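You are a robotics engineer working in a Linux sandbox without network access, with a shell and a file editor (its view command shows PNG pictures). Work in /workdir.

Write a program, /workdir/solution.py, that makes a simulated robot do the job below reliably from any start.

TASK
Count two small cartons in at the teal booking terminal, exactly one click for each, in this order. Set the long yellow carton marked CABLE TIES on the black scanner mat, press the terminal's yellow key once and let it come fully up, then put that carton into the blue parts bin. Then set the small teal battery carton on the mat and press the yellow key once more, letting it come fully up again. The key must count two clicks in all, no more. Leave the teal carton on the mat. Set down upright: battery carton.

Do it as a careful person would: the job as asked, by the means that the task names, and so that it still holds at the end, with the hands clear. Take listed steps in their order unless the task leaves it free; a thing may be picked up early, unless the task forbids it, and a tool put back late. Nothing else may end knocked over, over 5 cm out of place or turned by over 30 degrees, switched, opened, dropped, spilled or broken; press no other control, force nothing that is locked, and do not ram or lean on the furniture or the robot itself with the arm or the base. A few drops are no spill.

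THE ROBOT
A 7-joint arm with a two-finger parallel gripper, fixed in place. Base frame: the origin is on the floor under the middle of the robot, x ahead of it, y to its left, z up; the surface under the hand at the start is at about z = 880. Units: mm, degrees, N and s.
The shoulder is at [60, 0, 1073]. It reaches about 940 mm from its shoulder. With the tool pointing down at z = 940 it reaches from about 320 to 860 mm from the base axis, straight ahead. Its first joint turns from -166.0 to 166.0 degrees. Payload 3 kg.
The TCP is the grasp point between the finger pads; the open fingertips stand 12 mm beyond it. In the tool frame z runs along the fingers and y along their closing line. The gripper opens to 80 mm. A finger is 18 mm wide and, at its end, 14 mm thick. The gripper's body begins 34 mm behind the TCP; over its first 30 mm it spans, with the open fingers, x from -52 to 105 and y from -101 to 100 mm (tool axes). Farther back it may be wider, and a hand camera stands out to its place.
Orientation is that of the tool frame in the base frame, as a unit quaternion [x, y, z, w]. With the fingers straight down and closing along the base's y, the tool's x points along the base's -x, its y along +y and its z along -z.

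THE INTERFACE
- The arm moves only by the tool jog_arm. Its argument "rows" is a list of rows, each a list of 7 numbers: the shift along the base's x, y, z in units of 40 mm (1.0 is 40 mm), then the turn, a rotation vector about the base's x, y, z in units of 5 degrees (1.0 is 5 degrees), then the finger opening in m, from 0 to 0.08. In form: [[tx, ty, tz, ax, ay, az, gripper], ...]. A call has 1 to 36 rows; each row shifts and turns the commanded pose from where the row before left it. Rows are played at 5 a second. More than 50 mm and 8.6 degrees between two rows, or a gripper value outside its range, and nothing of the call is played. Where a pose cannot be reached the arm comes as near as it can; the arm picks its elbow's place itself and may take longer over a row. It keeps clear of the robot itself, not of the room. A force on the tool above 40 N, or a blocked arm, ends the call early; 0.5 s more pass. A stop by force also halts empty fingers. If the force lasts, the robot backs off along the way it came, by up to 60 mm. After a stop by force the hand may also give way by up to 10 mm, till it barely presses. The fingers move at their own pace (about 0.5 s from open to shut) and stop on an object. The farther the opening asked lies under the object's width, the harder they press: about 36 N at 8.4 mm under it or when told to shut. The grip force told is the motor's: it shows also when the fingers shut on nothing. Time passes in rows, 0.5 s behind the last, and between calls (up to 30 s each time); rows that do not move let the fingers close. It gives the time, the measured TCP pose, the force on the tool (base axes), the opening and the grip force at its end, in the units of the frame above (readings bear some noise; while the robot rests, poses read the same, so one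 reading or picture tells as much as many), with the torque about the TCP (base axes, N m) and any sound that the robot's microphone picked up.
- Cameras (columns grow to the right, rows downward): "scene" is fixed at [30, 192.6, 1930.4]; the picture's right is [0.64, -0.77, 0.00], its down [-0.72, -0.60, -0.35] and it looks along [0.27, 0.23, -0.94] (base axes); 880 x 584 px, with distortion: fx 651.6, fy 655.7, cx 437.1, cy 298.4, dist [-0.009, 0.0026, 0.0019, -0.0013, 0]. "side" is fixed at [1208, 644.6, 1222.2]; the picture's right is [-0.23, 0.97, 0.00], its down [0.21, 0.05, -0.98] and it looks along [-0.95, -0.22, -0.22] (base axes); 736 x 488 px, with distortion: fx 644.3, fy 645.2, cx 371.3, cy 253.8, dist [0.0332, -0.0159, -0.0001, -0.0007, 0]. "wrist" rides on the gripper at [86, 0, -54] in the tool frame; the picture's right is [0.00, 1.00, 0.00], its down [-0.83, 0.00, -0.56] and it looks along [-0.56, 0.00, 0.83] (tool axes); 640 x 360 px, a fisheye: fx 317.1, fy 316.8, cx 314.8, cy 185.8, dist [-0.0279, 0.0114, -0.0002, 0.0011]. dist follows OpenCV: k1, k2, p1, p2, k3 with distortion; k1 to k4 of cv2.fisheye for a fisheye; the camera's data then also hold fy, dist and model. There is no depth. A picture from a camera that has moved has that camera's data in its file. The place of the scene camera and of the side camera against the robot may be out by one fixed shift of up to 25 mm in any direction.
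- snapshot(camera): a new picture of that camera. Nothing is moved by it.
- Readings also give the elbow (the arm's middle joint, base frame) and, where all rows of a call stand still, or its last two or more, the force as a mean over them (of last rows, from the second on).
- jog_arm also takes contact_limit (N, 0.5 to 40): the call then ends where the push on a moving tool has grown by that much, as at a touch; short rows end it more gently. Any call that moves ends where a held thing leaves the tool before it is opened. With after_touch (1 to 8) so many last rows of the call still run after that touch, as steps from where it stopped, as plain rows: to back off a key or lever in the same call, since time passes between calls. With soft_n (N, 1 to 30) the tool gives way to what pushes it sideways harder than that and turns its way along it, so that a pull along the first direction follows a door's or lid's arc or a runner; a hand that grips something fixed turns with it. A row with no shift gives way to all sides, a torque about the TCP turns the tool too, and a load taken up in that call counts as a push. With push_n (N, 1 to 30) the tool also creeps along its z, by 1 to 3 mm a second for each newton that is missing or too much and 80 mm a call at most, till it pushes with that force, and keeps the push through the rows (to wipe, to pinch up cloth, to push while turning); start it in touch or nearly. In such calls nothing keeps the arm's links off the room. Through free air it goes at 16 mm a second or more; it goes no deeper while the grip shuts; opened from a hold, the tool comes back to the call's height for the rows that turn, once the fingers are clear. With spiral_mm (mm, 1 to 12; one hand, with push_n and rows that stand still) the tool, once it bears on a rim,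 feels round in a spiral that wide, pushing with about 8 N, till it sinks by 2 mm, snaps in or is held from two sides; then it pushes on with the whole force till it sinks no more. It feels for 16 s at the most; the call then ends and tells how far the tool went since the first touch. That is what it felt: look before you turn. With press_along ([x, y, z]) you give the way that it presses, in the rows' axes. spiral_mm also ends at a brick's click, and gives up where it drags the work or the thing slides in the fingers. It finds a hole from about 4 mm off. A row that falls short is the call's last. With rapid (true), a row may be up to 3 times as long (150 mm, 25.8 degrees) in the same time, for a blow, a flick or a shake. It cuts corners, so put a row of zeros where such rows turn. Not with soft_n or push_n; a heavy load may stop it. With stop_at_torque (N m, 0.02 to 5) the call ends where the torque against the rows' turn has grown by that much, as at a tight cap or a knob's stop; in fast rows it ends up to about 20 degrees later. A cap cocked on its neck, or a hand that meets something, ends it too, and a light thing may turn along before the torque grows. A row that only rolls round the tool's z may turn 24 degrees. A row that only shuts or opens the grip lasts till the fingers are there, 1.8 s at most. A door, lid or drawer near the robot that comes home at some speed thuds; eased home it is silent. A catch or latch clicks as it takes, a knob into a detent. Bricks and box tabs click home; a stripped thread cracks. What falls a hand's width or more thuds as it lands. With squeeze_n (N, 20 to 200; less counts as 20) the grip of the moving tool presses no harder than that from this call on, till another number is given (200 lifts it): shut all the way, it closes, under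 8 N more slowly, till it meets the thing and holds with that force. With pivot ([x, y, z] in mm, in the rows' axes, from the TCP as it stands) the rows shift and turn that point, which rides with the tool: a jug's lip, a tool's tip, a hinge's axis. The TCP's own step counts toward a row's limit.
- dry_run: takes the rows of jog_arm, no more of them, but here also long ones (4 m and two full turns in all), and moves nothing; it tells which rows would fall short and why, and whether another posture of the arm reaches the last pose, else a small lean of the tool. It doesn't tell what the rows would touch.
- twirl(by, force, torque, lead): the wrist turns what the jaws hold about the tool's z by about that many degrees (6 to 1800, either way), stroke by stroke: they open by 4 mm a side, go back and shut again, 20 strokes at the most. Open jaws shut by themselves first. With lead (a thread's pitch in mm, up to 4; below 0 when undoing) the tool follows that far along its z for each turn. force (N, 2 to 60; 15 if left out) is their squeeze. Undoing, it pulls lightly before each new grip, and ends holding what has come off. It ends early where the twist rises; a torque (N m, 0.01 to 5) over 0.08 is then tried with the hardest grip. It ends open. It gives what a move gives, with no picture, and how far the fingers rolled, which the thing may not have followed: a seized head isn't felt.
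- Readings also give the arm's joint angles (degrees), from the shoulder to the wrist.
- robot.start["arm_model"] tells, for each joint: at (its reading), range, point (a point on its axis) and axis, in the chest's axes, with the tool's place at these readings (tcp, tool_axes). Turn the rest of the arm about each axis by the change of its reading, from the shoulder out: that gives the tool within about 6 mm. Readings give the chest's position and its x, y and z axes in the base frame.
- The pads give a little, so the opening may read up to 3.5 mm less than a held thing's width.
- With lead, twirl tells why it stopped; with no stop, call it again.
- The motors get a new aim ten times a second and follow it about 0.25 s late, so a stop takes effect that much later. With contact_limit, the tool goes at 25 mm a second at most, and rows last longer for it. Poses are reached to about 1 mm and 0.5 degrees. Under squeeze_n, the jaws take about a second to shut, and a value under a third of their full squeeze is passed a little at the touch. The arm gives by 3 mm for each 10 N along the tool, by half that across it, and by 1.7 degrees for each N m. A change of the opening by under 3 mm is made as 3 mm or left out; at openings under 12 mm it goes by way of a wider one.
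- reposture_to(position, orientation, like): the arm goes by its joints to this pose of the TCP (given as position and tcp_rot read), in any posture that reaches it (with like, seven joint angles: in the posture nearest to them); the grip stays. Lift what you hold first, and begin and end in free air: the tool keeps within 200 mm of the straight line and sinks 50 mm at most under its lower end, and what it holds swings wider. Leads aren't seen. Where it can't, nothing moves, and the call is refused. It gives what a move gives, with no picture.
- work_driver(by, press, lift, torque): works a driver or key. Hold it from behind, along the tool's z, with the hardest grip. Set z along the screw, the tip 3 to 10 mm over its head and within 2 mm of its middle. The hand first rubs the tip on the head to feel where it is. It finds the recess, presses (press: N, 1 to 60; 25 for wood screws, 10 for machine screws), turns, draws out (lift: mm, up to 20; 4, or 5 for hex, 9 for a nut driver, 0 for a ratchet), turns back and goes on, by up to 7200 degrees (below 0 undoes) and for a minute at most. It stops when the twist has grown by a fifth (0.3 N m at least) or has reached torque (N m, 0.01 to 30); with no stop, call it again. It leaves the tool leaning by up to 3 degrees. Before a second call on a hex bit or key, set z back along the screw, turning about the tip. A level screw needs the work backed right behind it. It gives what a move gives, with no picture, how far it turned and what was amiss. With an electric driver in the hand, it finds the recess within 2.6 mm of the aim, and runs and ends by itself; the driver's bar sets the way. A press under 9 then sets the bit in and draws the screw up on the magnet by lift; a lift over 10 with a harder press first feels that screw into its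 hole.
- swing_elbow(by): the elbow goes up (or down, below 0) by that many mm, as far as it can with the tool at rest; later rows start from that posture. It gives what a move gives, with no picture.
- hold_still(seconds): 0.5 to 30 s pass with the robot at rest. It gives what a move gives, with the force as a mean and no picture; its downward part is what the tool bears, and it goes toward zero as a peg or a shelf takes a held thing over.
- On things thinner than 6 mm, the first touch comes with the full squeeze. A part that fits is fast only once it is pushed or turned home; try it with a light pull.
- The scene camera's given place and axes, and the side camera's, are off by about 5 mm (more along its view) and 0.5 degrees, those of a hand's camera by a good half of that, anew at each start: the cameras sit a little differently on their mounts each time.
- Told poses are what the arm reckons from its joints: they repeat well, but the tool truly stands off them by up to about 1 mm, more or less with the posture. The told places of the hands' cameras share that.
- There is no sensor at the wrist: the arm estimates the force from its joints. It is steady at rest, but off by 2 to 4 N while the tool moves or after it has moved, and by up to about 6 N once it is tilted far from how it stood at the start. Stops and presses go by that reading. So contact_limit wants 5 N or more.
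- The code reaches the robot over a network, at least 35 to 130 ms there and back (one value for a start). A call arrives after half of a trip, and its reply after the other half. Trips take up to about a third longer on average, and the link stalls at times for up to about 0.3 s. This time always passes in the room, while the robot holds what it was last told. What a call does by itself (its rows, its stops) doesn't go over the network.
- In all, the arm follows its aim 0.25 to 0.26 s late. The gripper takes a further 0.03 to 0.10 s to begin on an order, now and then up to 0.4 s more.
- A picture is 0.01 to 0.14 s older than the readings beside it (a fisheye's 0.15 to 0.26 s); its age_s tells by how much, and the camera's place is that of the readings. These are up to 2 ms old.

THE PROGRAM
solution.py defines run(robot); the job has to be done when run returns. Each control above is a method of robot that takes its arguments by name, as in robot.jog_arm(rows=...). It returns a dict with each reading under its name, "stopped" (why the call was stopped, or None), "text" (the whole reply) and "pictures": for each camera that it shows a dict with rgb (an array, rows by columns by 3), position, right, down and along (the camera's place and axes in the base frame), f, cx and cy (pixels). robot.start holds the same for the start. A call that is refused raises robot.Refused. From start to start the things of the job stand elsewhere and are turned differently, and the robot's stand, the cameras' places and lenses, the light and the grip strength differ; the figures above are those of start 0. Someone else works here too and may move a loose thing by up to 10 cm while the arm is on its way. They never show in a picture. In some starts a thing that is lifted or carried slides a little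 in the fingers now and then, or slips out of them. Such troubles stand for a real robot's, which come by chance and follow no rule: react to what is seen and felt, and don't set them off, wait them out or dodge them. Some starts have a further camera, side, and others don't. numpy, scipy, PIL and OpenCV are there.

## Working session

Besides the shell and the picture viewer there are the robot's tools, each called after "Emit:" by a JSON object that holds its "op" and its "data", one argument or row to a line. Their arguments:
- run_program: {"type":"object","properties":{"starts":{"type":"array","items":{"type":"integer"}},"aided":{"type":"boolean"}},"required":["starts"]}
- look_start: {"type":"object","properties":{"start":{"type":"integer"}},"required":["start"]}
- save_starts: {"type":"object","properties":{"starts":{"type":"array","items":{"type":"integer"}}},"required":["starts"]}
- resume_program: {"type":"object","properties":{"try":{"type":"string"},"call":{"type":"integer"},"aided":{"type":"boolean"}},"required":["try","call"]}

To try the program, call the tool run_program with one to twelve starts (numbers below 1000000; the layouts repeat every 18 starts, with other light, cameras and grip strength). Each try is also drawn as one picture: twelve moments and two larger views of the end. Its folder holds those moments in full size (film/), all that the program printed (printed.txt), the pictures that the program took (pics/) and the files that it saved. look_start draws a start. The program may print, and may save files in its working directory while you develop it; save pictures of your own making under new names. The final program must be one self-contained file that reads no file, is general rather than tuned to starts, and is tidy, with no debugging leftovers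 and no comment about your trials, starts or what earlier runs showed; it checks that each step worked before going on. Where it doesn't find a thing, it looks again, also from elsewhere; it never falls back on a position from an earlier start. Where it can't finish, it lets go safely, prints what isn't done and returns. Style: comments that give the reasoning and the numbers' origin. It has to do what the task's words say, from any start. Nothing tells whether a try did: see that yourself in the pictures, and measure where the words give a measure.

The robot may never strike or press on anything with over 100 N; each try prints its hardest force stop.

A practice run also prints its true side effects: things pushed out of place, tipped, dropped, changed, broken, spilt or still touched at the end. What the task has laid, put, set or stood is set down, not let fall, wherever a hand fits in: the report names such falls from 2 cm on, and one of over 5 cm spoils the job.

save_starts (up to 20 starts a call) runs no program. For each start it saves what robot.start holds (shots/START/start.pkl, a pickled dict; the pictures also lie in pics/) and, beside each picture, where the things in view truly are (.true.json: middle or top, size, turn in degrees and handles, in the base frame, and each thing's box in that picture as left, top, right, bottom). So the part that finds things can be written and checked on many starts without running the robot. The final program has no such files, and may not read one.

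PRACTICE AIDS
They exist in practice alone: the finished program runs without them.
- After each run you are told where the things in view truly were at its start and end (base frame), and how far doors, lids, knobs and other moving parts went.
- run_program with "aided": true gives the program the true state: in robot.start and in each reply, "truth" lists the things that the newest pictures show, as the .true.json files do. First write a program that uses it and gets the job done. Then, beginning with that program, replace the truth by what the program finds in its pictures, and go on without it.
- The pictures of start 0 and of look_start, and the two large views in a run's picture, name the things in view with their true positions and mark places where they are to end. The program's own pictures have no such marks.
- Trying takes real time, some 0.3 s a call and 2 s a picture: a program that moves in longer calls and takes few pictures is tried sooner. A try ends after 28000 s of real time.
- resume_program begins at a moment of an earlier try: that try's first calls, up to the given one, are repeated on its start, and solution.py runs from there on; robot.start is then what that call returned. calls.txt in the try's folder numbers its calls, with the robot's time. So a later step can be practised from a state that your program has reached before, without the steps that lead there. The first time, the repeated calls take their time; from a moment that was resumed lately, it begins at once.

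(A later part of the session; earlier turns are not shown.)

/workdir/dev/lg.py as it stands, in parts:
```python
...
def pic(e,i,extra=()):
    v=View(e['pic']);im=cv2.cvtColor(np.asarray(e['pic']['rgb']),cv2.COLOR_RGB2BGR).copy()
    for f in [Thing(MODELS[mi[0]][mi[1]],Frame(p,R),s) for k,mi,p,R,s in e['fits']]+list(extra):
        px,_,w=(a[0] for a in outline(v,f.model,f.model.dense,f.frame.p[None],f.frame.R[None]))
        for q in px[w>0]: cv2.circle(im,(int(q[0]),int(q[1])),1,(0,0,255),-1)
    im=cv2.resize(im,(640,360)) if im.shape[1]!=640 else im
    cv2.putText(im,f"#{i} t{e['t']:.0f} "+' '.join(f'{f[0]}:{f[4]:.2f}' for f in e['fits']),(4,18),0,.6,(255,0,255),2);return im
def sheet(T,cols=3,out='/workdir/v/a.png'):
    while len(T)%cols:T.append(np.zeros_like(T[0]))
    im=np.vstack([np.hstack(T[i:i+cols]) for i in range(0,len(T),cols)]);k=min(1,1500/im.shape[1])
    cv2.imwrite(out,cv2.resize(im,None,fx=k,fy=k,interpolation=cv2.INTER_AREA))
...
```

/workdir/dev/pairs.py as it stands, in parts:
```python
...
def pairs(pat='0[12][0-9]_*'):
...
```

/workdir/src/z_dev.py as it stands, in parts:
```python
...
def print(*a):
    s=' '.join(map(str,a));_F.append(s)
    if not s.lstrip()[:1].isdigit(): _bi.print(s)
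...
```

```bash
cd /workdir && cat src/a_geom.py src/c_move.py
```

```text
"""Count two cartons in at the booking terminal, with one click of its key for each.

Every thing of the job has a measured solid model.  Its place is found by laying the model's
outline on the colour edges of a picture: roughly with the scene camera, and exactly with the
hand camera just before the hand acts on it.  Hand poses and routes are picked from candidates
that the arm can reach and that keep hand, wrist and load clear of those models.  Whatever ends
in a touch is done slowly and under a contact limit.

Units are mm, degrees and N; places are in the base frame unless a comment names another.
"""

import collections
import contextlib
import copy
import functools
import heapq
import itertools

import cv2
import numpy as np
from scipy import ndimage
from scipy.spatial.transform import Rotation


class GiveUp(Exception):
    """The job cannot go on; the text says why."""


class Hindered(Exception):
    """A step did not go as planned, and may be tried again after a new look."""


class Slipped(Exception):
    """The carton has left the fingers."""


# ---------------------------------------------------------------------------------------------
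# Geometry
# ---------------------------------------------------------------------------------------------

UP = np.array([0.0, 0.0, 1.0])
DOWNWARD = np.diag([1.0, -1.0, -1.0])  # tool axes with the fingers down and the camera along +x


def turn(axis, degrees):
    return Rotation.from_euler(axis, degrees, degrees=True).as_matrix()


def length(vector):
    return float(np.linalg.norm(vector))


def unit(vector):
    return vector / max(length(vector), 1e-9)


def bearing(vector):
    return float(np.degrees(np.arctan2(vector[1], vector[0])))


def ring(radius, count=8):
    angles = np.arange(count) * 2 * np.pi / count
    return radius * np.stack([np.cos(angles), np.sin(angles), np.zeros(count)], axis=1)


class Frame:
    """A rigid pose: origin p and axes R.  Calling it maps its own points into the parent."""

    def __init__(self, p=(0, 0, 0), R=np.eye(3)):
        self.p, self.R = np.array(p, float), np.array(R, float)

    def __call__(self, points):
        return np.asarray(points, float) @ self.R.T + self.p

    def __matmul__(self, other):
        return Frame(self(other.p), self.R @ other.R)

    def inverse(self):
        return Frame(-self.p @ self.R, self.R.T)

    def moved(self, shift):
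        return Frame(self.p + shift, self.R)

    def backed(self, distance):
        """The pose drawn back along its own z, the way the fingers point."""
        return self.moved(-distance * self.R[:, 2])

    def turn_to(self, other):
        """The rotation vector, in degrees about the base axes, from this pose to the other."""
        return Rotation.from_matrix(other.R @ self.R.T).as_rotvec(degrees=True)

    def gap_to(self, other):
        """How far two poses differ; a degree counts as 1 mm, its arc at a carton's end."""
        return max(length(other.p - self.p), length(self.turn_to(other)))


class Prism:
    """A convex solid: an anticlockwise profile in (y, z), drawn out along x."""

    def __init__(self, x_range, profile):
        profile = np.array(profile, float)
        count = len(profile)
        near, far = (np.column_stack([np.full(count, float(x)), profile]) for x in x_range)
        sides = np.roll(profile, -1, axis=0) - profile
        self.corners = np.vstack([near, far])
        self.normals = np.array([unit(np.array([0, dz, -dy])) for dy, dz in sides]
                                + [(-1, 0, 0), (1, 0, 0)])
        self.offsets = (self.corners @ self.normals.T).max(axis=0)
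        self.edges = []  # both ends of each edge, and the two faces that meet in it
        for i in range(count):
            j = (i + 1) % count
            self.edges += [(near[i], near[j], i, count), (far[i], far[j], i, count + 1),
                           (near[j], far[j], i, j)]
        # At 6 mm spacing a 3 mm bin wall cannot pass between two points unnoticed.
        self.wire = np.vstack([np.linspace(a, b, int(length(b - a) / 6) + 2)
                               for a, b, _, _ in self.edges])

    def distance(self, points):
        """Distance of the points from the solid, negative inside it."""
        over = points @ self.normals.T - self.offsets
        return np.linalg.norm(np.maximum(over, 0), axis=-1) + np.minimum(over.max(axis=-1), 0)

    def edge_samples(self, spacing):
        """Evenly spread points on the edges, with each one's direction and two faces."""
        points, directions, faces = [], [], []
        for a, b, first, second in self.edges:
            count = int(round(length(b - a) / spacing))
            points += [a + (b - a) * (k + 0.5) / count for k in range(count)]
            directions += [unit(b - a)] * count
            faces += [(first, second)] * count
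        return np.array(points), np.array(directions), np.array(faces)


def block(x_range, y_range, z_range):
    (y0, y1), (z0, z1) = y_range, z_range
    return Prism(x_range, [(y0, z0), (y1, z0), (y1, z1), (y0, z1)])


def patch(x_half, y_half):
    """A grid of points on a level rectangle round the origin."""
    return np.array([(x, y, 0.0) for x in np.linspace(-x_half, x_half, 7)
                     for y in np.linspace(-y_half, y_half, 4)])


# ---------------------------------------------------------------------------------------------
# The things.  Their sizes are measured on the equipment; their places never are assumed.
# ---------------------------------------------------------------------------------------------

BENCH = 880.0  # the working surface, as the robot's description gives it
MAT_HALF, MAT_THICKNESS = 150.0, 4.0


class Model:
    """What a thing looks like and what room it takes.  The origin is on its top.

    shape, colour: the solid whose outline shows in that colour against `ground`.
    cues: (colour, radius) rings round the origin, a quick test of where it may stand at all.
    face: (colour, points) on its top, which tell it from a mere outline.
    step, yaws: the grid of the search.  solids: what the arm has to keep clear of.
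    trust: for points on the shape's edges, how surely the colour ends there (0 to 1).
    """

    def __init__(self, shape, colour, cues, face, step, yaws, solids=None, ground=None,
                 trust=lambda points: 1.0):
        self.shape, self.colour, self.cues, self.face = shape, colour, cues, face
        self.step, self.yaws, self.ground, self.trust = step, yaws, ground, trust
        self.solids = solids or [shape]
        self.size = np.ptp(shape.corners, axis=0)
        self.height = -shape.corners[:, 2].min()
        girth = self.size[0] + self.size[1]
        self.sparse, self.dense = shape.edge_samples(girth / 9), shape.edge_samples(girth / 50)


class Thing:
    """A model at a place.  `score` (0 to 1) tells how well a picture bore that out."""

    def __init__(self, model, frame, score=0.0):
        self.model, self.frame, self.score = model, frame, score

    def corners(self):
        return self.frame(self.model.shape.corners)

    def middle(self):
        return self.corners().mean(axis=0)


def carton_model(colour, long, wide, high):
    """The lower half of a carton bears labels and lies in shadow, so its edges count for less."""
    shape = block((-long / 2, long / 2), (-wide / 2, wide / 2), (-high, 0))
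    return Model(shape, colour, [(colour, wide / 2 - 5)], (colour, patch(long / 2 - 6, wide / 2 - 5)),
                 step=5, yaws=range(0, 180, 10),
                 trust=lambda points: np.where(points[:, 2] > -0.45 * high, 1, 0.2))


# The scanner's head (70 x 75, 395 to 440 over the mat's middle) hangs on a boom from a post
# behind the mat; all three are taken a little larger here.  The mat's y points to the post.
MAT = Model(
    block((-MAT_HALF, MAT_HALF), (-MAT_HALF, MAT_HALF), (-MAT_THICKNESS, 0)), "black",
    [("black", 60), ("black", 115)], ("black", patch(130, 130)), step=12, yaws=range(0, 90, 5),
    solids=[block((-38, 38), (-45, 50), (386, 450)), block((-15, 15), (50, 200), (380, 450)),
            block((-32, 32), (152, 212), (-MAT_THICKNESS, 450))],
    ground="wood")

# The terminal is a desk of 260 x 160 whose panel rises from 40 to 100 toward +y.  Its origin is
# the middle of the key's cap; the second solid covers dial and power switch, the third the key.
PANEL_SLOPE = 20.5
PANEL = Frame(R=turn("x", PANEL_SLOPE))  # z stands out of the panel, against the key's travel
DESK = Prism((-220, 40), [(-38, -62), (122, -62), (122, 38), (-38, -22)])
TERMINAL = Model(
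    DESK, "teal", [("key", 4), ("black", 26)],
    ("black", PANEL(patch(110, 35) + (-90, 12, -7))), step=6, yaws=range(0, 360, 3),
    solids=[DESK, block((-210, -75), (-20, 32), (-62, 32)),
            Prism((-18, 18), [(-14, -62), (14, -62), (14, 6), (-14, -5)])])

# The bin is 110 x 160 x 80 with walls of 3; toward +y its sides slope down to a low front.  The
# two boxes of fuses in it leave no room beside them, so a carton comes to rest on their tops.
BIN_PROFILE = [(-80, -80), (80, -80), (80, -40), (42, 0), (-80, 0)]
BIN = Model(
    Prism((-55, 55), BIN_PROFILE), "blue", [("blue", 58)],
    ("blue", np.vstack([patch(50, 75)[:4], patch(50, 75)[-4:]])),
    step=8, yaws=range(0, 360, 8),
    # The bin is open: no edge runs across it where the slope begins.
    trust=lambda points: 1.0 - np.isclose(points[:, 1:], BIN_PROFILE[3]).all(axis=1),
    # From above its ends look alike, so the arm takes all four walls to be of full height.
    solids=[block(x, y, (-80, 0)) for x, y in (((-55, -52), (-80, 80)), ((52, 55), (-80, 80)),
                                               ((-55, 55), (-80, -77)), ((-55, 55), (77, 80)))])
BIN_CONTENTS = BENCH + 33  # a floor of 3 and boxes of 30

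# Each carton as it should stand, then as it may lie after a fall: on its side, on its end.
TIES = [carton_model("yellow", *size) for size in ((110, 50, 40), (110, 40, 50), (50, 40, 110))]
CELLS = [carton_model("teal", *size) for size in ((75, 32, 54), (75, 54, 32), (54, 32, 75))]

# A green box with a black top lies near the cartons.  It is no part of the job, only in the way.
DEVICE = Model(block((-40, 40), (-60, 60), (-50, 0)), "green", [("green", 42)], ("black", patch(30, 50)),
               step=8, yaws=range(0, 180, 10))

MODELS = {"mat": [MAT], "terminal": [TERMINAL], "bin": [BIN], "ties": TIES, "cells": CELLS,
          "device": [DEVICE]}
# The bin holds a yellow box and the terminal is teal: their pixels say nothing about a carton.
LOOKALIKE = {"ties": "bin", "cells": "terminal"}



# ---------------------------------------------------------------------------------------------
# The arm's body, its reach, and the room it moves in
# ---------------------------------------------------------------------------------------------

# From the robot's description and its arm model.  The last two axes cross 207 behind the TCP,
# and the wrist's middle lies 88 beside that point.
SHOULDER = np.array([60.0, 0.0, 1073.0])
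UPPER_ARM, FOREARM, HAND, WRIST_OFFSET = 326.6, 392.8, 207.0, 88.0
FOREARM_KINK = 12.1  # the forearm's axis dips so much more than the line from elbow to wrist
ELBOW_SWING = 30.0  # the robot lets its elbow drift to either side of upright; so much is allowed for
# From shoulder to wrist: the elbow 4 degrees from its stop, and 15 short of the arm being straight.
SHORTEST_SPAN, LONGEST_SPAN = 238.0, UPPER_ARM + FOREARM - 6
EYE, GAZE = np.array([86.0, 0.0, -54.0]), np.array([-0.56, 0.0, 0.83])  # hand camera, tool frame
WIDEST, FINGERTIP = 80.0, 12.0
CLUTTER = 20.0  # pens and paper may lie anywhere on the bench, and are no higher than this

# In the tool frame: the gripper's body, the box on its back, and the camera with its stalk.
HAND_BODY = np.vstack(
    [block((-18, 18), (-102, 102), (-105, -34)).wire, block((-52, -18), (-16, 16), (-84, -44)).wire,
     Frame(R=turn("z", -90))(Prism((-13, 13), [(98, -49), (74, -66), (30, -93), (87, -84), (111, -68)]).wire)])
# Balls (x, y, z, radius) round the last two links, in the tool frame.
HAND_BALLS = np.array([(0, 0, -130, 52), (0, 0, -180, 55), (0, 0, -232, 62),
                       (0, 72, -135, 32), (0, -72, -135, 32)])
# Balls (back from the wrist, to the left, radius) round the forearm, which bulges to the left.
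FOREARM_BALLS = np.array([(0, 0, 66), (0, 80, 58), (70, 85, 46), (140, 65, 52), (220, 10, 68),
                          (300, 0, 68), (380, 0, 72)])


@functools.lru_cache(maxsize=None)
def fingers(opening):
    """Both fingers as solids: a pad 15 thick, and a shank that widens to 27 toward the hand."""
    gap = opening / 2
    pad = block((-9, 9), (gap, gap + 15), (-6, FINGERTIP))
    shank = Prism((-9, 9), [(gap, -34), (gap + 27, -34), (gap + 27, -22), (gap + 15, -6), (gap, -6)])
    return [(Frame(R=turn("z", side)), solid) for side in (0, 180) for solid in (pad, shank)]


def hand_pose(place, heading, lean=0.0, roll=0.0):
    """The fingers down and the camera toward `heading`; `lean` points them away from the camera."""
    axes = Rotation.from_euler("ZYX", (heading, lean, roll), degrees=True).as_matrix()
    return Frame(place, axes @ DOWNWARD)


def inward(place):
    """The heading from a place to the robot.  A camera on that side looks out over the bench."""
    return bearing(place - SHOULDER) + 180


def hand_angles(pose):
    """Heading, lean and roll.  The heading is counted round the way that the last joint can turn:
    its range (-209 to 119) has its middle 45 degrees from the camera facing inward."""
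    heading, lean, roll = Rotation.from_matrix(pose.R @ DOWNWARD).as_euler("ZYX", degrees=True)
    middle = inward(pose.p) + 45
    return np.array([middle + (heading - middle + 180) % 360 - 180, lean, roll])


def twist(pose):
    """About what the last joint reads in this pose."""
    return inward(pose.p) - hand_angles(pose)[0]


def wrist_middle(pose, forearm=None):
    """It lies toward the forearm, which comes roughly from the shoulder if its axis is not given."""
    along = pose.R[:, 2]
    back = SHOULDER - pose.p if forearm is None else -forearm
    return pose.p - HAND * along + WRIST_OFFSET * unit(back - (back @ along) * along)


def overreach(pose):
    """By how much the pose is out of the arm's span, or nearer than 25 degrees to a stop of the
    last joint; 0 if it is in reach."""
    span, last_joint = length(wrist_middle(pose) - SHOULDER), twist(pose)
    return max(0, span - LONGEST_SPAN, SHORTEST_SPAN - span, last_joint - 94, -184 - last_joint)


def elbow_circle(pose):
    """The axes of the circle on which the elbow may lie: toward the wrist, to the left, up."""
    way = unit(wrist_middle(pose) - SHOULDER)
    up = unit(UP - way[2] * way)
    return np.column_stack([way, np.cross(up, way), up])


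def arm_balls(pose):
    """Rows of (x, y, z, radius) that cover wrist and forearm, wherever the robot puts its elbow."""
    span = min(length(wrist_middle(pose) - SHOULDER), LONGEST_SPAN)
    cosine = (span ** 2 + FOREARM ** 2 - UPPER_ARM ** 2) / (2 * span * FOREARM)
    dip = np.arccos(min(cosine, 1)) + np.radians(FOREARM_KINK)
    axes = elbow_circle(pose)
    balls = [np.column_stack([pose(HAND_BALLS[:, :3]), HAND_BALLS[:, 3]])]
    for swing in np.radians(np.linspace(-ELBOW_SWING, ELBOW_SWING, 5)):
        forearm = axes @ (np.cos(dip), -np.sin(dip) * np.sin(swing), -np.sin(dip) * np.cos(swing))
        left = unit(np.cross(forearm, pose.R[:, 2]))
        middles = wrist_middle(pose, forearm) + FOREARM_BALLS[:, :2] @ (-forearm, left)
        balls.append(np.column_stack([middles, FOREARM_BALLS[:, 2]]))
    return np.vstack(balls)


def viewpoint(target, heading, lean, distance):
    """The hand pose from which the camera looks straight at the target from that far."""
    pose = hand_pose(target, heading, lean)
    return pose.moved(-pose.R @ (EYE + distance * GAZE))


def sweep(waypoints, stride=25.0, degrees=7.0):
    """The poses, one a row, along straight lines through the waypoints, without the first."""
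    poses = []
    for start, end in zip(waypoints, waypoints[1:]):
        first, last = hand_angles(start), hand_angles(end)
        count = int(np.ceil(max(length(end.p - start.p) / stride, length(last - first) / degrees) - 1e-3))
        poses += [hand_pose(start.p + share * (end.p - start.p), *(first + share * (last - first)))
                  for share in np.linspace(0, 1, count + 1)[1:]]
    return poses


def detours(start, goal):
    """Ways from start to goal as (length, waypoints): straight, raised, drawn in to the robot."""
    def corners(pose, height):
        raised = pose.moved(max(height - pose.p[2], 0) * UP)
        return [raised] + [raised.moved(pull * turn("z", inward(pose.p) + aside)[:, 0])
                           for pull in (100, 220) for aside in (0, 45, -45)]

    low = min(start.p[2], goal.p[2])
    for height in [low + rise for rise in (0, 15, 30, 50, 80, 130)] + [max(start.p[2], goal.p[2])]:
        for first, last in itertools.product(corners(start, height), corners(goal, height)):
            waypoints = [start, first, last, goal]
            yield sum(length(b.p - a.p) for a, b in zip(waypoints, waypoints[1:])), waypoints


def ranked(options, judge):
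    """The (cost, option) pairs, cheapest first.  `judge` is slow, so it is asked only as an
    option comes up; it adds to the cost, or rules the option out with infinity."""
    heap = [(cost, number, False, option) for number, (cost, option) in enumerate(options)]
    heapq.heapify(heap)
    while heap:
        cost, number, judged, option = heapq.heappop(heap)
        if judged:
            yield cost, option
        elif (extra := judge(option)) < np.inf:
            heapq.heappush(heap, (cost + extra, number, True, option))


def cheapest(options, judge):
    return next(ranked(options, judge), (np.inf, None))


def tightness(gap, least, ample):
    """The cost of a clearance: none if it is ample, 20 at the least allowed, infinite below."""
    return np.inf if gap < least else 20 * max(ample - gap, 0) / (ample - least)


class Room:
    """The things as last seen, by name."""

    def __init__(self):
        self.things = {}

    def solids(self):
        for thing in self.things.values():
            for solid in thing.model.solids:
                yield thing.frame, solid

    def clearance(self, poses, opening, load=None, touching_down=False):
        """The least gap, up to 40, between the room and the hand, arm and load in these poses.

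        `load` is the held carton in the tool frame.  Only in touching down, slowly and under a
        contact limit, may anything come lower than the clutter on the bench.
        """
        tips = np.vstack([frame(solid.wire) for frame, solid in fingers(round(opening))])
        carried = load.frame(load.model.shape.wire) if load else np.empty((0, 3))
        body, tips, carried = (np.vstack([pose(part) for pose in poses])
                               for part in (HAND_BODY, tips, carried))
        balls = np.vstack([arm_balls(pose) for pose in poses])
        points = np.vstack([body, tips, carried])
        if touching_down:
            gap = min(40, tips[:, 2].min() - BENCH, body[:, 2].min() - BENCH - MAT_THICKNESS)
        else:
            gap = min(40, points[:, 2].min() - BENCH - CLUTTER)
        low, high = points.min(axis=0), points.max(axis=0)
        for frame, solid in self.solids():
            corners, local = frame(solid.corners), frame.inverse()
            gap = min(gap, (solid.distance(local(balls[:, :3])) - balls[:, 3]).min())
            if max((corners.min(axis=0) - high).max(), (low - corners.max(axis=0)).max()) < gap:
                gap = min(gap, solid.distance(local(points)).min())
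        return gap


# ---------------------------------------------------------------------------------------------
# Driving the arm
# ---------------------------------------------------------------------------------------------

MOST_ROWS = 36
SQUEEZE = 20  # N, the gentlest grip there is: these are light cartons
TOUCH = 7  # N, just over the 2 to 4 N by which the force reading wanders in a move


class Arm:
    """The robot's calls in terms of poses and millimetres."""

    def __init__(self, robot):
        self.robot = robot
        self.opening = WIDEST  # as asked; `width` is as measured
        self.load = None  # the carton in the fingers, as a Thing in the tool frame
        self.read(robot.start)

    def read(self, reply):
        self.pose = Frame(reply["position"], Rotation.from_quat(reply["tcp_rot"]).as_matrix())
        self.width = reply["opening"]
        self.force, self.elbow = np.array(reply["wrist_force"]), np.array(reply["elbow"])

    def picture(self, camera):
        return self.robot.snapshot(camera=camera)["pictures"][camera]

    def rows(self, poses):
        return [[*((b.p - a.p) / 40).tolist(), *(a.turn_to(b) / 5).tolist(), self.opening / 1000]
                for a, b in zip([self.pose] + poses, poses)]

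    def can_follow(self, waypoints):
        """Ask the robot itself, which knows its joints and its own body, in few and long rows."""
        poses = sweep([self.pose] + waypoints, stride=120, degrees=40)
        try:
            return not poses or "would fall short" not in self.robot.dry_run(rows=self.rows(poses))["text"]
        except self.robot.Refused:
            return False

    def jog(self, poses, **limits):
        reply = self.robot.jog_arm(rows=self.rows(poses), **limits)
        self.read(reply)
        # Fingers that are 6 mm closer than the carton is wide hold nothing; the pads give by 3.5.
        if self.load and ("left the tool" in reply["text"] or self.width < self.load.model.size[1] - 6):
            self.load = None
            raise Slipped("the carton left the fingers")
        return reply

    def push(self, shift):
        """Shift the arm's aim, which in a push lies ahead of the tool."""
        return self.jog([self.pose.moved(shift)])

    def go(self, *waypoints):
        """Move through free air, at 125 mm/s at most.  A last row at rest lets the arm settle, for
        a picture may be a quarter of a second old."""
        poses = sweep([self.pose, *waypoints]) + [waypoints[-1]]
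        for first in range(0, len(poses), MOST_ROWS):
            reply = self.jog(poses[first:first + MOST_ROWS])
            if reply["stopped"]:
                raise Hindered(reply["stopped"])
        if self.pose.gap_to(waypoints[-1]) > 6:
            raise Hindered("the arm fell short of its aim")

    def raise_elbow(self):
        """Bring the elbow upright again once it has drifted by a third of what is allowed for."""
        _, left, up = (self.elbow - SHOULDER) @ elbow_circle(self.pose)
        if abs(bearing((up, left))) > ELBOW_SWING / 3:
            with contextlib.suppress(self.robot.Refused):
                self.read(self.robot.swing_elbow(by=100))  # it stops where the elbow is highest

    def feel(self, goal, gently=0.0):
        """Move straight to the goal unless something is touched first; tell whether it was.

        A stop takes a quarter of a second, in which the push grows by 3.3 N a millimetre.  So the
        last `gently` mm, where a touch is meant to come, go in rows of 1.25 mm (6 mm/s).
        """
        way = goal.p - self.pose.p
        near = goal.moved(-unit(way) * min(gently, length(way)))
        poses = sweep([self.pose, near], stride=15) + sweep([near, goal], stride=1.25) or [goal]
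        return any(self.jog(poses[first:first + MOST_ROWS], contact_limit=TOUCH)["stopped"]
                   for first in range(0, len(poses), MOST_ROWS))

    def set_fingers(self, opening):
        self.load = None
        if opening != self.opening:
            self.opening = opening
            self.jog([self.pose], squeeze_n=SQUEEZE)
```

```bash
cd /workdir && cat src/b_see.py; sed -n 268,335p src/d_job.py
```

```text
# ---------------------------------------------------------------------------------------------
# Seeing
# ---------------------------------------------------------------------------------------------

# Ranges of hue (degrees), saturation and value.  They are wide enough for a colour cast of some
# 12 degrees; the wood (saturation up to 0.52) stays under the cartons' yellow (0.65 and more).
COLOURS = {
    "yellow": ((36, 68), (0.60, 1), (0.18, 1)),
    "key": ((36, 68), (0.38, 1), (0.35, 1)),
    "green": ((85, 138), (0.40, 1), (0.15, 1)),
    "teal": ((146, 197), (0.30, 1), (0.10, 1)),
    "blue": ((204, 236), (0.42, 1), (0.08, 1)),
    "wood": ((15, 65), (0.12, 0.6), (0.25, 1)),
    "black": ((0, 360), (0, 0.33), (0, 0.42)),
}
FISHEYE_RIM = 325  # px from the middle; beyond it the hand camera's picture is dark
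SLIDES = (0, 1, 5)  # of x, y, z and the turns about them: how a standing thing can move


class View:
    """One picture with its camera."""

    def __init__(self, picture):
        self.camera = picture
        self.origin = np.array(picture["position"], float)
        self.axes = np.array([picture["right"], picture["down"], picture["along"]], float)
        self.rgb = cv2.GaussianBlur(np.asarray(picture["rgb"], np.float32) / 255, (0, 0), 0.8)
        self.hsv = cv2.cvtColor(self.rgb, cv2.COLOR_RGB2HSV)
        self.masks = {}
        self.clear = np.ones(self.rgb.shape[:2], np.float32)  # 0 where the picture tells nothing
        if picture.get("model") == "fisheye":
            rows, columns = np.indices(self.clear.shape)
            self.clear[np.hypot(columns - picture["cx"], rows - picture["cy"]) > FISHEYE_RIM] = 0

    def moved(self, motion):
        """This view, with the camera's told place corrected by a motion in the base frame."""
        view = copy.copy(self)
        view.origin, view.axes = motion(self.origin), self.axes @ motion.R.T
        return view

    def project(self, points):
        """Pixel (column, row) of each point, by OpenCV's two lens models."""
        camera, k = self.camera, self.camera.get("dist", np.zeros(5))
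        x, y, z = np.moveaxis((points - self.origin) @ self.axes.T, -1, 0)
        if camera.get("model") == "fisheye":
            radius = np.hypot(x, y) + 1e-9
            angle = np.minimum(np.arctan2(radius, z), 1.6)
            s = angle ** 2
            scale = angle * (1 + s * (k[0] + s * (k[1] + s * (k[2] + s * k[3])))) / radius
            a, b = x * scale, y * scale
        else:
            x, y = x / np.maximum(z, 1), y / np.maximum(z, 1)
            s = np.minimum(x * x + y * y, 1.5)  # farther out the polynomial would fold back
            scale = 1 + s * (k[0] + s * (k[1] + s * k[4]))
            a = x * scale + 2 * k[2] * x * y + k[3] * (s + 2 * x * x)
            b = y * scale + k[2] * (s + 2 * y * y) + 2 * k[3] * x * y
        return np.stack([camera["f"] * a + camera["cx"],
                         camera.get("fy", camera["f"]) * b + camera["cy"]], axis=-1)

    def pixels_per_mm(self, points):
        return self.camera["f"] / np.linalg.norm(points - self.origin, axis=-1)

    def mask(self, colour):
        if colour not in self.masks:
            low, high = np.array(COLOURS[colour], float).T
            self.masks[colour] = (cv2.inRange(self.hsv, low, high + 1e-3) > 0).astype(np.float32)
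        return self.masks[colour]

    def without(self, solids, border=4):
        """This view, with the picture left out of account where the (frame, solid) pairs show."""
        covered = np.zeros(self.clear.shape, np.uint8)
        for frame, solid in solids:
            pixels = np.clip(self.project(frame(solid.wire)), -5000, 5000).astype(np.int32)
            cv2.fillConvexPoly(covered, cv2.convexHull(pixels), 1)
        covered = cv2.dilate(covered, np.ones((2 * border + 1,) * 2, np.uint8))
        rest = copy.copy(self)
        rest.clear = self.clear * (1 - covered)
        return rest

    def share(self, colour, points):
        """The share of the points (last axis but one) in view that show the colour, and of
        all the points the share that is in view."""
        pixels = self.project(points)
        clear = sample(self.clear, pixels)
        hits = (sample(self.mask(colour), pixels) * clear).sum(axis=-1)
        return hits / np.maximum(clear.sum(axis=-1), 1e-6), clear.mean(axis=-1)


def sample(image, pixels):
    """The image between its pixels; 0 outside it."""
    return ndimage.map_coordinates(image, [pixels[..., 1], pixels[..., 0]], order=1)


def outline(view, model, samples, places, axes):
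    """For many poses at once: the edge samples' pixels, their outward normals in the picture,
    and their weights.  Only those on the outline count, between a face seen and a face turned
    away, and little where print may reach the edge."""
    points, directions, faces = samples
    eyes = np.einsum("ni,nij->nj", view.origin - places, axes)
    facing = eyes @ model.shape.normals.T > model.shape.offsets
    on_outline = facing[:, faces[:, 0]] != facing[:, faces[:, 1]]

    def pixels_of(local):
        return view.project(local @ axes.transpose(0, 2, 1) + places[:, None])

    pixels = pixels_of(points)
    along = pixels_of(points + directions) - pixels
    normals = along[..., ::-1] * (1, -1) / (np.linalg.norm(along, axis=-1, keepdims=True) + 1e-9)
    outward = pixels - pixels_of(points + 0.02 * (model.shape.corners.mean(axis=0) - points))
    normals *= np.sign((normals * outward).sum(axis=-1, keepdims=True))
    return pixels, normals, on_outline * model.trust(points)


def rate(view, model, samples, places, axes, slack):
    """Score poses from 0 to 1: the model's colour has to end within `slack` mm of its outline,
    and its top has to show.  What is out of view counts as half borne out."""
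    pixels, normals, weights = outline(view, model, samples, places, axes)
    probe = normals * np.maximum(slack * view.pixels_per_mm(places), 2.5)[:, None, None]
    mask = view.mask(model.colour)
    inside = np.max([sample(mask, pixels - depth * probe) for depth in (0.3, 1, 1.7)], axis=0)
    ground = view.mask(model.ground) if model.ground else 1 - mask
    clear = sample(view.clear, pixels + probe) * sample(view.clear, pixels - probe)
    borne_out = inside * sample(ground, pixels + probe) * clear + 0.4 * (1 - clear)
    edges = (borne_out * weights).sum(axis=1) / np.maximum(weights.sum(axis=1), 1)
    colour, points = model.face
    face, in_view = view.share(colour, points @ axes.transpose(0, 2, 1) + places[:, None])
    # Print and contents cover up to 0.4 of a top; a mere glimpse of it tells nothing.
    return edges * np.where(in_view < 0.25, 1, np.minimum(0.3 + face / 0.6 * 0.7, 1))


def edge_offsets(view, model, pixels, normals, reach):
    """How far out along each normal the model's colour ends (px), and how distinct that is."""
    steps = np.arange(-reach - 2, reach + 2.1, 0.5)
    line = pixels[:, None] + steps[None, :, None] * normals[:, None]
    mask = sample(view.mask(model.colour), line)
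    drop = np.maximum(mask[:, :-8] + mask[:, 2:-6] - mask[:, 6:-2] - mask[:, 8:], 0) / 2
    clear = sample(view.clear, line)
    drop *= (clear[:, :-8] > 0.99) & (clear[:, 8:] > 0.99)
    # A threshold only says which edge is meant; the steepest change of colour says where it is.
    rgb = np.stack([sample(view.rgb[..., channel], line) for channel in range(3)], axis=-1)
    change = np.linalg.norm(rgb[:, 5:-3] - rgb[:, 3:-5], axis=-1)
    # Where the colour comes back farther out, the edge is most likely one of the print.
    beyond = np.maximum.accumulate(mask[:, :7:-1], axis=1)[:, ::-1]
    steps = steps[4:-4]
    merit = np.minimum(drop, 0.5) * change * (1 - 0.8 * beyond) / (1 + (steps / reach) ** 2)
    best = np.argmax(merit, axis=1)
    return steps[best], drop[np.arange(len(best)), best]


def nudge(amounts, freedoms):
    """A small motion, by so many mm and degrees in each of the freedoms."""
    motion = np.zeros(6)
    motion[list(freedoms)] = amounts
    return Frame(motion[:3], Rotation.from_rotvec(motion[3:], degrees=True).as_matrix())


class Misfit:
    """For points on a thing's outline: how far outside them the edge in the picture lies, in mm
    and within `slack`, and how much each counts."""

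    def __init__(self, view, thing, slack):
        model, frame = thing.model, thing.frame
        pixels, normals, weights = (
            part[0] for part in outline(view, model, model.dense, frame.p[None], frame.R[None]))
        self.view, self.points = view, frame(model.dense[0])[weights > 0]
        self.pixels, normals, weights = (part[weights > 0] for part in (pixels, normals, weights))
        # The near end of a held carton shows several times as large as the far end.
        self.scale = view.pixels_per_mm(thing.middle())
        nearness = view.pixels_per_mm(self.points)[:, None] / self.scale
        offsets, distinct = edge_offsets(view, model, self.pixels, normals * nearness,
                                         max(slack * self.scale, 3))
        self.offsets, self.weights = offsets / self.scale, weights * (distinct > 0.3)
        self.outward = normals / nearness / self.scale

    def effect(self, frame, freedoms):
        """How far out the points would go if they moved with the frame by 1 in each freedom."""
        local = frame.inverse()(self.points)
        shifts = [self.view.project((frame @ nudge(one, freedoms))(local)) - self.pixels
                  for one in np.eye(len(freedoms))]
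        return (np.array(shifts) * self.outward).sum(axis=-1).T


DAMPING = 0.03  # holds still a freedom about which the pictures say nothing


def reweighted(effect, offsets, weights, tolerance, amounts):
    """Improve the amounts of the freedoms (columns of `effect`) that explain the offsets, with
    little regard to those that stay more than the tolerance off."""
    for _ in range(4):
        weighted = effect.T * weights / (1 + ((offsets - effect @ amounts) / tolerance) ** 2) ** 2
        amounts = np.linalg.solve(weighted @ effect + DAMPING * np.eye(len(amounts)), weighted @ offsets)
    return amounts


def consensus(effect, offsets, weights, tolerance):
    """The amounts that explain most of the offsets.  Edges of print and of neighbouring things
    may mislead the first guess, so guesses from a few samples each compete first."""
    count, freedoms = effect.shape
    if weights.sum() < 1:
        return np.zeros(freedoms)
    drawn = np.random.default_rng(0).choice(count, (120, freedoms + 1), p=weights / weights.sum())
    rows = effect[drawn].transpose(0, 2, 1)
    guesses = np.linalg.solve(rows @ effect[drawn] + DAMPING * np.eye(freedoms),
                              rows @ offsets[drawn][..., None])[..., 0]
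    support = 1 / (1 + ((offsets - guesses @ effect.T) / tolerance) ** 2) @ weights
    best = guesses[np.argmax(support - 0.01 * (guesses ** 2).sum(axis=1))]
    return reweighted(effect, offsets, weights, tolerance, best)


def refine(view, thing, freedoms=SLIDES, slack=None):
    """Move the thing, in its own axes and the given freedoms, till its outline lies on the edges."""
    model, frame = thing.model, thing.frame
    for share in (1, 1, 0.5, 0.3):
        misfit = Misfit(view, Thing(model, frame), share * (slack or 1.6 * model.step))
        tolerance = max(1, 1.5 / misfit.scale)  # the models hold to 1 mm, an edge's place to 1.5 px
        frame = frame @ nudge(consensus(misfit.effect(frame, freedoms), misfit.offsets,
                                        misfit.weights, tolerance), freedoms)
    score = rate(view, model, model.dense, frame.p[None], frame.R[None], 2.0)[0]
    return Thing(model, frame, score)


def calibrate(sightings, things):
    """How the hand camera truly sits, as a motion of its told place in the tool frame.

    `sightings` are (tool pose, view) from different sides.  A camera that is off its told place
    sees the same fixed things at different places, so its error and their places can be solved
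    for together.  The things are moved to those places.
    """
    mount = Frame()
    for slack in (14, 14, 8, 5, 4):  # the camera is out by some 5, which may show double
        effects, misfits = [], []
        for (pose, view), (number, thing) in itertools.product(sightings, enumerate(things)):
            misfit = Misfit(view.moved(pose @ mount @ pose.inverse()), thing, slack)
            effect = np.zeros((len(misfit.points), 6 + 3 * len(things)))
            effect[:, :6] = -misfit.effect(pose @ mount, range(6))
            effect[:, 6 + 3 * number:9 + 3 * number] = misfit.effect(thing.frame, SLIDES)
            effects.append(effect)
            misfits.append(misfit)
        amounts = reweighted(np.vstack(effects), np.concatenate([misfit.offsets for misfit in misfits]),
                             np.concatenate([misfit.weights for misfit in misfits]), slack / 2.5,
                             np.zeros(6 + 3 * len(things)))
        mount = mount @ nudge(amounts[:6], range(6))
        for thing, slides in zip(things, amounts[6:].reshape(-1, 3)):
            thing.frame = thing.frame @ nudge(slides, SLIDES)
    return mount


def search(view, model, floor, around, radius):
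    """The best fit of the model standing on `floor` within `radius` of a point, or None."""
    span = np.arange(-radius, radius + 1, model.step)
    grid = np.stack(np.meshgrid(span, span), axis=-1).reshape(-1, 2)
    grid = grid[np.linalg.norm(grid, axis=1) <= radius] + around[:2]
    places = np.column_stack([grid, np.full(len(grid), floor + model.height)])
    places = places[sample(view.clear, view.project(places)) > 0.5]
    hint = np.ones(len(places))
    for colour, spread in model.cues:
        hint = np.minimum(hint, view.share(colour, places[:, None] + ring(spread))[0])
    likeliest = np.argsort(-hint)[:700]  # several times the grid points that a thing covers
    places = places[likeliest[hint[likeliest] > 0.35]]
    if not len(places):
        return None
    starts = []
    for yaw in model.yaws:
        axes = turn("z", yaw)
        scores = rate(view, model, model.sparse, places, np.tile(axes, (len(places), 1, 1)), model.step)
        starts.append(Thing(model, Frame(places[np.argmax(scores)], axes), scores.max()))
    starts.sort(key=lambda start: -start.score)
    best = max((refine(view, start) for start in starts[:5]), key=lambda fit: fit.score)
    about_face = Thing(model, best.frame @ Frame(R=turn("z", 180)))  # the bin looks much alike so
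    return max(best, refine(view, best), refine(view, about_face), key=lambda fit: fit.score)


    def inspect(self, name, heading=None, distance=180):
        """Measure a thing from close by.  From 180 a whole carton fills a third of the picture."""
        for _ in range(4):
            if name in self.things:
                target = self.things[name].frame.p
                self.go_to_look(target, inward(target) if heading is None else heading, distance)
                fit = self.find(self.hand_view(), name, target, 130)
                if fit:
                    self.things[name] = fit
                    if length(fit.frame.p - target) < 35:  # else it was seen askance or in part
                        return fit
                    continue
            self.look_around(name)
        raise Hindered(f"{LABELS[name]} cannot be made out")

    def confirm(self, name, view):
        """Check that a thing still stands where it was measured; give its place in this view."""
        known = self.things[name]
        fit = refine(view, known)
        if fit.score < 0.45 or fit.frame.gap_to(known.frame) > 12:
            self.things[name] = self.find(view, name, known.middle(), 130) or known
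            raise Hindered(f"{LABELS[name]} is not where it was")
        return fit

    def check_load(self, view):
        """See how the carton sits in the fingers now; tell whether it has slid or swung by more
        than the fit's noise.  It swings about the pads, so by more than one fit would follow."""
        load, pose = self.arm.load, self.arm.pose
        fits = [refine(view, Thing(load.model, pose @ Frame(R=turn("y", swing)) @ load.frame), IN_GRIP, 12)
                for swing in (0, 15, -15, 30, -30)]
        fit = max(fits, key=lambda other: other.score + 0.05 * (other is fits[0]))
        seen = pose.inverse() @ fit.frame
        slid = fit.score > SEEN and seen.gap_to(load.frame) > 3
        if slid:
            load.frame = seen
        return slid

    def check_bin(self, view):
        """Correct the bin's place from just above it.  Where the load hides too much of it, the
        place measured before stands, unless the bin shows elsewhere."""
        known = self.things["bin"]
        fit = refine(view, known)
        if fit.score < SEEN:
            fit = self.find(view, "bin", known.middle(), 130) or known
        self.things["bin"] = fit
        if length(fit.frame.p - known.frame.p) > 12:
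            raise Hindered("the parts bin is not where it was")

    # -- Picking and putting --------------------------------------------------------------------

    def best_bin_spot(self, load):
        return cheapest(bin_spots(self.things["bin"], load), lambda spot: self.judge_bin_spot(spot, load))

    def judge_bin_spot(self, spot, load):
        return self.judge_approach(spot, load, least=1, ample=5)

    def bin_grips(self, model):
        """The best few (cost, grip, onward poses) with which the carton can go into the bin.  Only
        the fingers' thin ends fit in there, so they are shallow; a far bin also calls for a lean."""
        best_spot = functools.lru_cache(None)(lambda grip: self.best_bin_spot(Thing(model, grip.inverse())))
        options = grips(model, range(0, 41, 5), (0, 0.5, 1), (5, 3))
        best = list(itertools.islice(ranked(options, lambda grip: best_spot(grip)[0]), 4))
        return [(cost - best[0][0], grip, best_spot(grip)[1][:2]) for cost, grip in best]

    def plan_grip(self, name, for_bin):
        """The best grip on the carton as it stands.  If none of those for the bin can be had, a
        plain one serves to set the carton on the mat more handily.  At 16 deep the pads lie
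```

```bash
cd /workdir && cat src/z_dev.py dev/pairs.py dev/dg.py dev/build.sh dev/ed.py dev/lg.py; ls runs
```

```text
# ---- development tail: logging only ----
import pickle as _pk, time as _tm
import builtins as _bi
_F=[]
def print(*a):
    s=' '.join(map(str,a));_F.append(s)
    if not s.lstrip()[:1].isdigit(): _bi.print(s)
_LOG=[];_T={'t':0,'truth':None}
_TN={'ties':'cable tie box','cells':'battery box','bin':'parts bin'}
def _f(fr):
    e=Rotation.from_matrix(fr.R).as_euler('ZYX',degrees=True);return f"{np.round(fr.p,1).tolist()} {np.round(e,1).tolist()}"
def _truth(name):
    for t in _T['truth'] or []:
        if t['name']==_TN.get(name): return f" TRUE {t['centre']} y{t['yaw']} t{t['tilt']}"
    return ''
def _wrap(cls,n,show):
    f=getattr(cls,n)
    def g(self,*a,**k):
        try: r=f(self,*a,**k)
        except Exception as e:
            if n=='jog': print(f"{_T['t']:6.1f} jog !! {e!r} {_T.get('last')}")
            raise
        s=show(self,r,*a,**k)
        if s: print(f"{_T['t']:6.1f} {n} {s}")
        return r
    setattr(cls,n,g)
_rd=Arm.read
def _read(self,reply):
    _rd(self,reply);_T['t']=reply.get('t',0);_T['last']=(reply.get('stopped'),reply['opening'],reply['position'])
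Arm.read=_read
def _pic(self,camera):
    o=self.robot.snapshot(camera=camera);_T['truth']=o.get('truth');p=o['pictures'][camera]
    _LOG.append(dict(t=_T['t'],cam=camera,pic=p,p=self.pose.p,R=self.pose.R,width=self.width,truth=o.get('truth'),fits=[]));return p
Arm.picture=_pic
_rf=refine
def _note(kind,name,fit):
    if fit is None: return f'{name} None'+_truth(name)
    mi=[(k,i) for k,v in MODELS.items() for i,m in enumerate(v) if m is fit.model][0]
    if _LOG:_LOG[-1]['fits'].append((kind,mi,fit.frame.p,fit.frame.R,fit.score))
    return f"#{len(_LOG)-1} {mi} s{fit.score:.2f} {_f(fit.frame)}"+_truth(mi[0])
def refine(view,thing,*a,**k):
    r=_rf(view,thing,*a,**k);import sys;c=sys._getframe(1).f_code.co_name
    if c not in('search','<genexpr>','find','<listcomp>','check_load'): print(f"{_T['t']:6.1f}   {c}",_note(c,'',r),f'gap {r.frame.gap_to(thing.frame):.1f}')
    return r
_wrap(Job,'find',lambda s,r,v,n,*a,**k:v.camera.get('model','')[:4]+' '+_note('find',n,r))
_wrap(Job,'check_load',lambda s,r,v:f'{r} '+_note('load','',_rf(v,Thing(s.arm.load.model,s.arm.pose@s.arm.load.frame),IN_GRIP,3))+f' as kept {_f(s.arm.pose@s.arm.load.frame)}')
_wrap(Job,'in_bin',lambda s,r:str(r))
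_wrap(Job,'take_over',lambda s,r,n:f'load {_f(s.arm.load.frame)}')
_wrap(Job,'survey',lambda s,r:f'mount {_f(s.mount)} mat {_f(s.things["mat"].frame)} term {_f(s.things["terminal"].frame)} scene {s.scene_error.p.round(1)}')
_wrap(Job,'choose',lambda s,r,o,j,p:f'{p}: {r[0].pose.p.round().tolist()} {hand_angles(r[0].pose).round().tolist()} tw{twist(r[0].pose):.0f} sp{length(wrist_middle(r[0].pose)-SHOULDER):.0f}')
_wrap(Arm,'can_follow',lambda s,r,w:'' if r else 'NO '+str([x.p.round().tolist() for x in w]))
_wrap(Arm,'jog',lambda s,r,p,**k:f"n{len(p)} {k or ''} -> {r['position']} err{s.pose.gap_to(p[-1]):.1f} F{r['wrist_force']} w{r['opening']} g{r['finger_force']} q{np.round(r['joint angles']).astype(int).tolist()} {r.get('heard','')} {(r['stopped'] or '')[:70]}")
_re=Arm.raise_elbow
def _raise(self):
    e,p=self.elbow,self.pose;_re(self)
    if e is not self.elbow:
        f=lambda x:bearing(((x-SHOULDER)@elbow_circle(self.pose))[:0:-1]);print(f"{_T['t']:6.1f} elbow {f(e):.0f}->{f(self.elbow):.0f} tcp moved {p.gap_to(self.pose):.1f}")
Arm.raise_elbow=_raise
_run=run
def run(robot):
    try:_run(robot)
    finally:_pk.dump(_LOG,open('log.pkl','wb'));open('dev.txt','w').write('\n'.join(_F)+'\n')
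from fk import *
import lg
TN={'ties':'cable tie box','cells':'battery box'}
def pairs(pat='0[12][0-9]_*'):
    for d in sorted(glob.glob('/workdir/runs/'+pat)):
        try:L=pickle.load(open(d+'/log.pkl','rb'))
        except Exception: continue
        ref=None
        for i,e in enumerate(L):
            for k,mi,p,R,s in e['fits']:
                if k=='take_over': ref=(i,e,mi,Frame(p,R))
                if k=='load' and ref: yield d.split('/')[-1],ref,(i,e);break
def tr(e,mi):
    t=[t for t in e['truth'] or [] if t['name']==TN[mi[0]]]
    return (Frame(e['p'],e['R']).inverse()(t[0]['centre']),t[0]['tilt']) if t else (np.zeros(3),-1)
if __name__=='__main__':
  for d,(i,a,mi,f),(j,b) in pairs():
    (pa,ta),(pb,tb)=tr(a,mi),tr(b,mi);la,lb=(hand_angles(Frame(x['p'],x['R']))[1] for x in(a,b))
    if length(pb-pa)>1.6 or abs(tb-abs(la-lb))>2: print(d,i,j,mi,(pb-pa).round(1),'tilt',ta,tb,'dlean',round(lb-la),b['width'])
  print(len(list(pairs())))
"""dg.py RUN..: digest with fit errors"""
import sys,glob,re,ast,numpy as np
for n in sys.argv[1:]:
    r,_,s=n.partition(':')
    for d in sorted(glob.glob(f'/workdir/runs/{int(r):03d}_start{s or "*"}'),key=lambda d:int(d.split('start')[-1])):
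        print('==',d.split('/')[-1]);E=[];snd=[]
        for l in open((glob.glob(d+'/dev.txt') or [d+'/printed.txt'])[0]):
            l=l.rstrip()
            if not l.strip('.'): continue
            m=re.match(r" *([\d.]+) +(\w+) (\w+ )?#(-?\d+) \('(\w+)', (\d)\) s([\d.]+) (\[.*?\]) (\[.*?\]) TRUE (\[.*?\]) y(\S+) t(\d+)",l)
            if m:
                p,a,t=map(ast.literal_eval,(m[8],m[9],m[10]));dy=(a[0]-float(m[11])+90)%180-90
                if m[3]!='radi ': E.append(f"{m[2][:5]}{m[4]}:{m[5][0]}{m[6] if m[6]!='0' else ''} s{m[7][1:] if m[7][0]=='0' else 1} e{np.hypot(p[0]-t[0],p[1]-t[1]):.0f}/{dy:.0f}")
            elif ' survey ' in l or 'can_follow' in l or not re.match(r' *[\d.]+ ',l) or '!!' in l or 'passed its' in l or 'blocked' in l or 'check_load True' in l: print('  ',l[:190])
            m=re.search(r'\] ([a-z, ]+?) (stopped|$)',l+' ') if ' jog ' in l else None
            if m and m[1].strip() and not m[1].startswith('stopped'): snd.append(l.split()[0]+':'+m[1])
        print('   sounds',snd);print('   '+' | '.join(E))
cd /workdir; if [ "$1" = final ]; then cat src/[a-y]_*.py > solution.py; else cat src/[a-z]_*.py > solution.py; fi; python3 -m py_compile solution.py; rm -rf __pycache__
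def ed(p,*pairs):
    p='/workdir/src/'+p;s=open(p).read()
    for a,b in zip(pairs[::2],pairs[1::2]):
        assert s.count(a)==1,(s.count(a),a)
        s=s.replace(a,b)
    open(p,'w').write(s)
"""lg.py RUN[:START] i j k ... | a-b : logged pictures with the fits drawn"""
import sys,pickle,glob
from cam import np,cv2
exec(''.join(open(f'/workdir/src/{n}.py').read() for n in('a_geom','b_see','c_move','d_job')))
def log(run):
    r,_,s=str(run).partition(':')
    return pickle.load(open(glob.glob(f'/workdir/runs/{int(r):03d}_start{s or "*"}/log.pkl')[0],'rb'))
def pic(e,i,extra=()):
    v=View(e['pic']);im=cv2.cvtColor(np.asarray(e['pic']['rgb']),cv2.COLOR_RGB2BGR).copy()
    for f in [Thing(MODELS[mi[0]][mi[1]],Frame(p,R),s) for k,mi,p,R,s in e['fits']]+list(extra):
        px,_,w=(a[0] for a in outline(v,f.model,f.model.dense,f.frame.p[None],f.frame.R[None]))
        for q in px[w>0]: cv2.circle(im,(int(q[0]),int(q[1])),1,(0,0,255),-1)
    im=cv2.resize(im,(640,360)) if im.shape[1]!=640 else im
    cv2.putText(im,f"#{i} t{e['t']:.0f} "+' '.join(f'{f[0]}:{f[4]:.2f}' for f in e['fits']),(4,18),0,.6,(255,0,255),2);return im
def sheet(T,cols=3,out='/workdir/v/a.png'):
    while len(T)%cols:T.append(np.zeros_like(T[0]))
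    im=np.vstack([np.hstack(T[i:i+cols]) for i in range(0,len(T),cols)]);k=min(1,1500/im.shape[1])
    cv2.imwrite(out,cv2.resize(im,None,fx=k,fy=k,interpolation=cv2.INTER_AREA))
if __name__=='__main__':
    T=[]
    for a in sys.argv[1:]:
        if ':' in a: L=log(a); continue
        for i in (range(int(a.split('-')[0]),int(a.split('-')[1])+1) if '-' in a else [int(a)]): T.append(pic(L[i],i))
    sheet(T,2 if len(T)<=4 else 3 if len(T)<=12 else 4)
002_start0
003_start0
004_start0
005_start9
009_start1
010_start1
011_start1
012_start11
012_start17
012_start6
012_start7
013_start6
014_start6
015_start6
016_start16
016_start17
016_start3
016_start6
017_start0
017_start2
018_start0
018_start10
018_start4
018_start5
018_start8
018_start9
019_start109
019_start115
019_start119
019_start120
019_start121
019_start122
019_start123
019_start8
020_start123
021_start123
```

```bash
cd /workdir/dev && cat fk.py | head -30; cat > /tmp/pv.py <<'E'
import sys; sys.path.insert(0,'/workdir/dev')
from pairs import *
P=list(pairs())
print(len(P))
T=[]
sel=[p for p in P if p[0] in('019_start8','019_start109')]
for d,(i,a,mi,f),(j,b) in sel[:12]:
    print(d,i,j,mi)
for d,(i,a,mi,f),(j,b) in [sel[0],sel[2],sel[-1]]:
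    T+= [lg.pic(a,i),lg.pic(b,j)]
lg.sheet(T,2)
E
python3 /tmp/pv.py
```

```text
import pickle,glob,re,ast,sys,numpy as np
from scipy.spatial.transform import Rotation as Ro
exec(''.join(open(f'/workdir/src/{n}.py').read() for n in('a_geom','b_see','c_move','d_job')))
def model(s): 
    st=pickle.load(open(f'/workdir/shots/{s%18}/start.pkl','rb'));return st['arm_model'],np.array(st['chest position']),np.array(st['chest axes'])
def fk(M,q):
    m,c,A=M;T=Frame(c,A.T);P=[];X=[]
    for a,p,q0,qq in zip(m['axis'],m['point'],m['at'],q):
        a=np.array(a);p=np.array(p);P.append(T(p));X.append(T.R@a)
        R=Ro.from_rotvec(a*(qq-q0),degrees=True).as_matrix();T=T@Frame(p-R@p,R)
    return np.array(P),np.array(X),T@Frame(m['tcp'],np.array(m['tool_axes']).T)
def swivel(P):
    w=unit(P[4]-SHOULDER);up=unit(UP-w[2]*w);left=np.cross(up,w);e=P[3]-SHOULDER
    return np.degrees(np.arctan2(e@left,e@up))
def jogs(d):
    for l in open((glob.glob(d+'/dev.txt') or [d+'/printed.txt'])[0]):
        m=re.match(r' *([\d.]+) jog n(\d+).*-> (\[.*?\]) .* q(\[.*?\])',l)
        if m: yield float(m[1]),np.array(ast.literal_eval(m[3])),np.array(ast.literal_eval(m[4]),float)
if __name__=='__main__':
    M=model(0);P,X,T=fk(M,[79,34,-48,85,31,59,-17]);print(P.round(),X.round(2),T.p.round(),swivel(P),wrist_middle(T).round())
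    head=MAT.solids[0];F=Frame((420,578,884)).inverse()
    for k in(0,40,80,-40,-80):print(k,head.distance(F(P[4]+k*X[5])).round())
    for d in sorted(glob.glob('/workdir/runs/01[267]_*')):
        M=model(int(d.split('start')[-1]));last=-9;o=[]
        for t,p,q in jogs(d):
            if t-last>9: last=t;o.append(int(swivel(fk(M,q)[0])))
        print(d[-12:],o)
70
019_start109 6 8 ('ties', 0)
019_start109 15 17 ('ties', 0)
019_start109 21 23 ('cells', 0)
019_start109 21 24 ('cells', 0)
019_start8 6 8 ('ties', 0)
019_start8 15 17 ('ties', 0)
019_start8 21 23 ('cells', 0)
019_start8 21 24 ('cells', 0)
```

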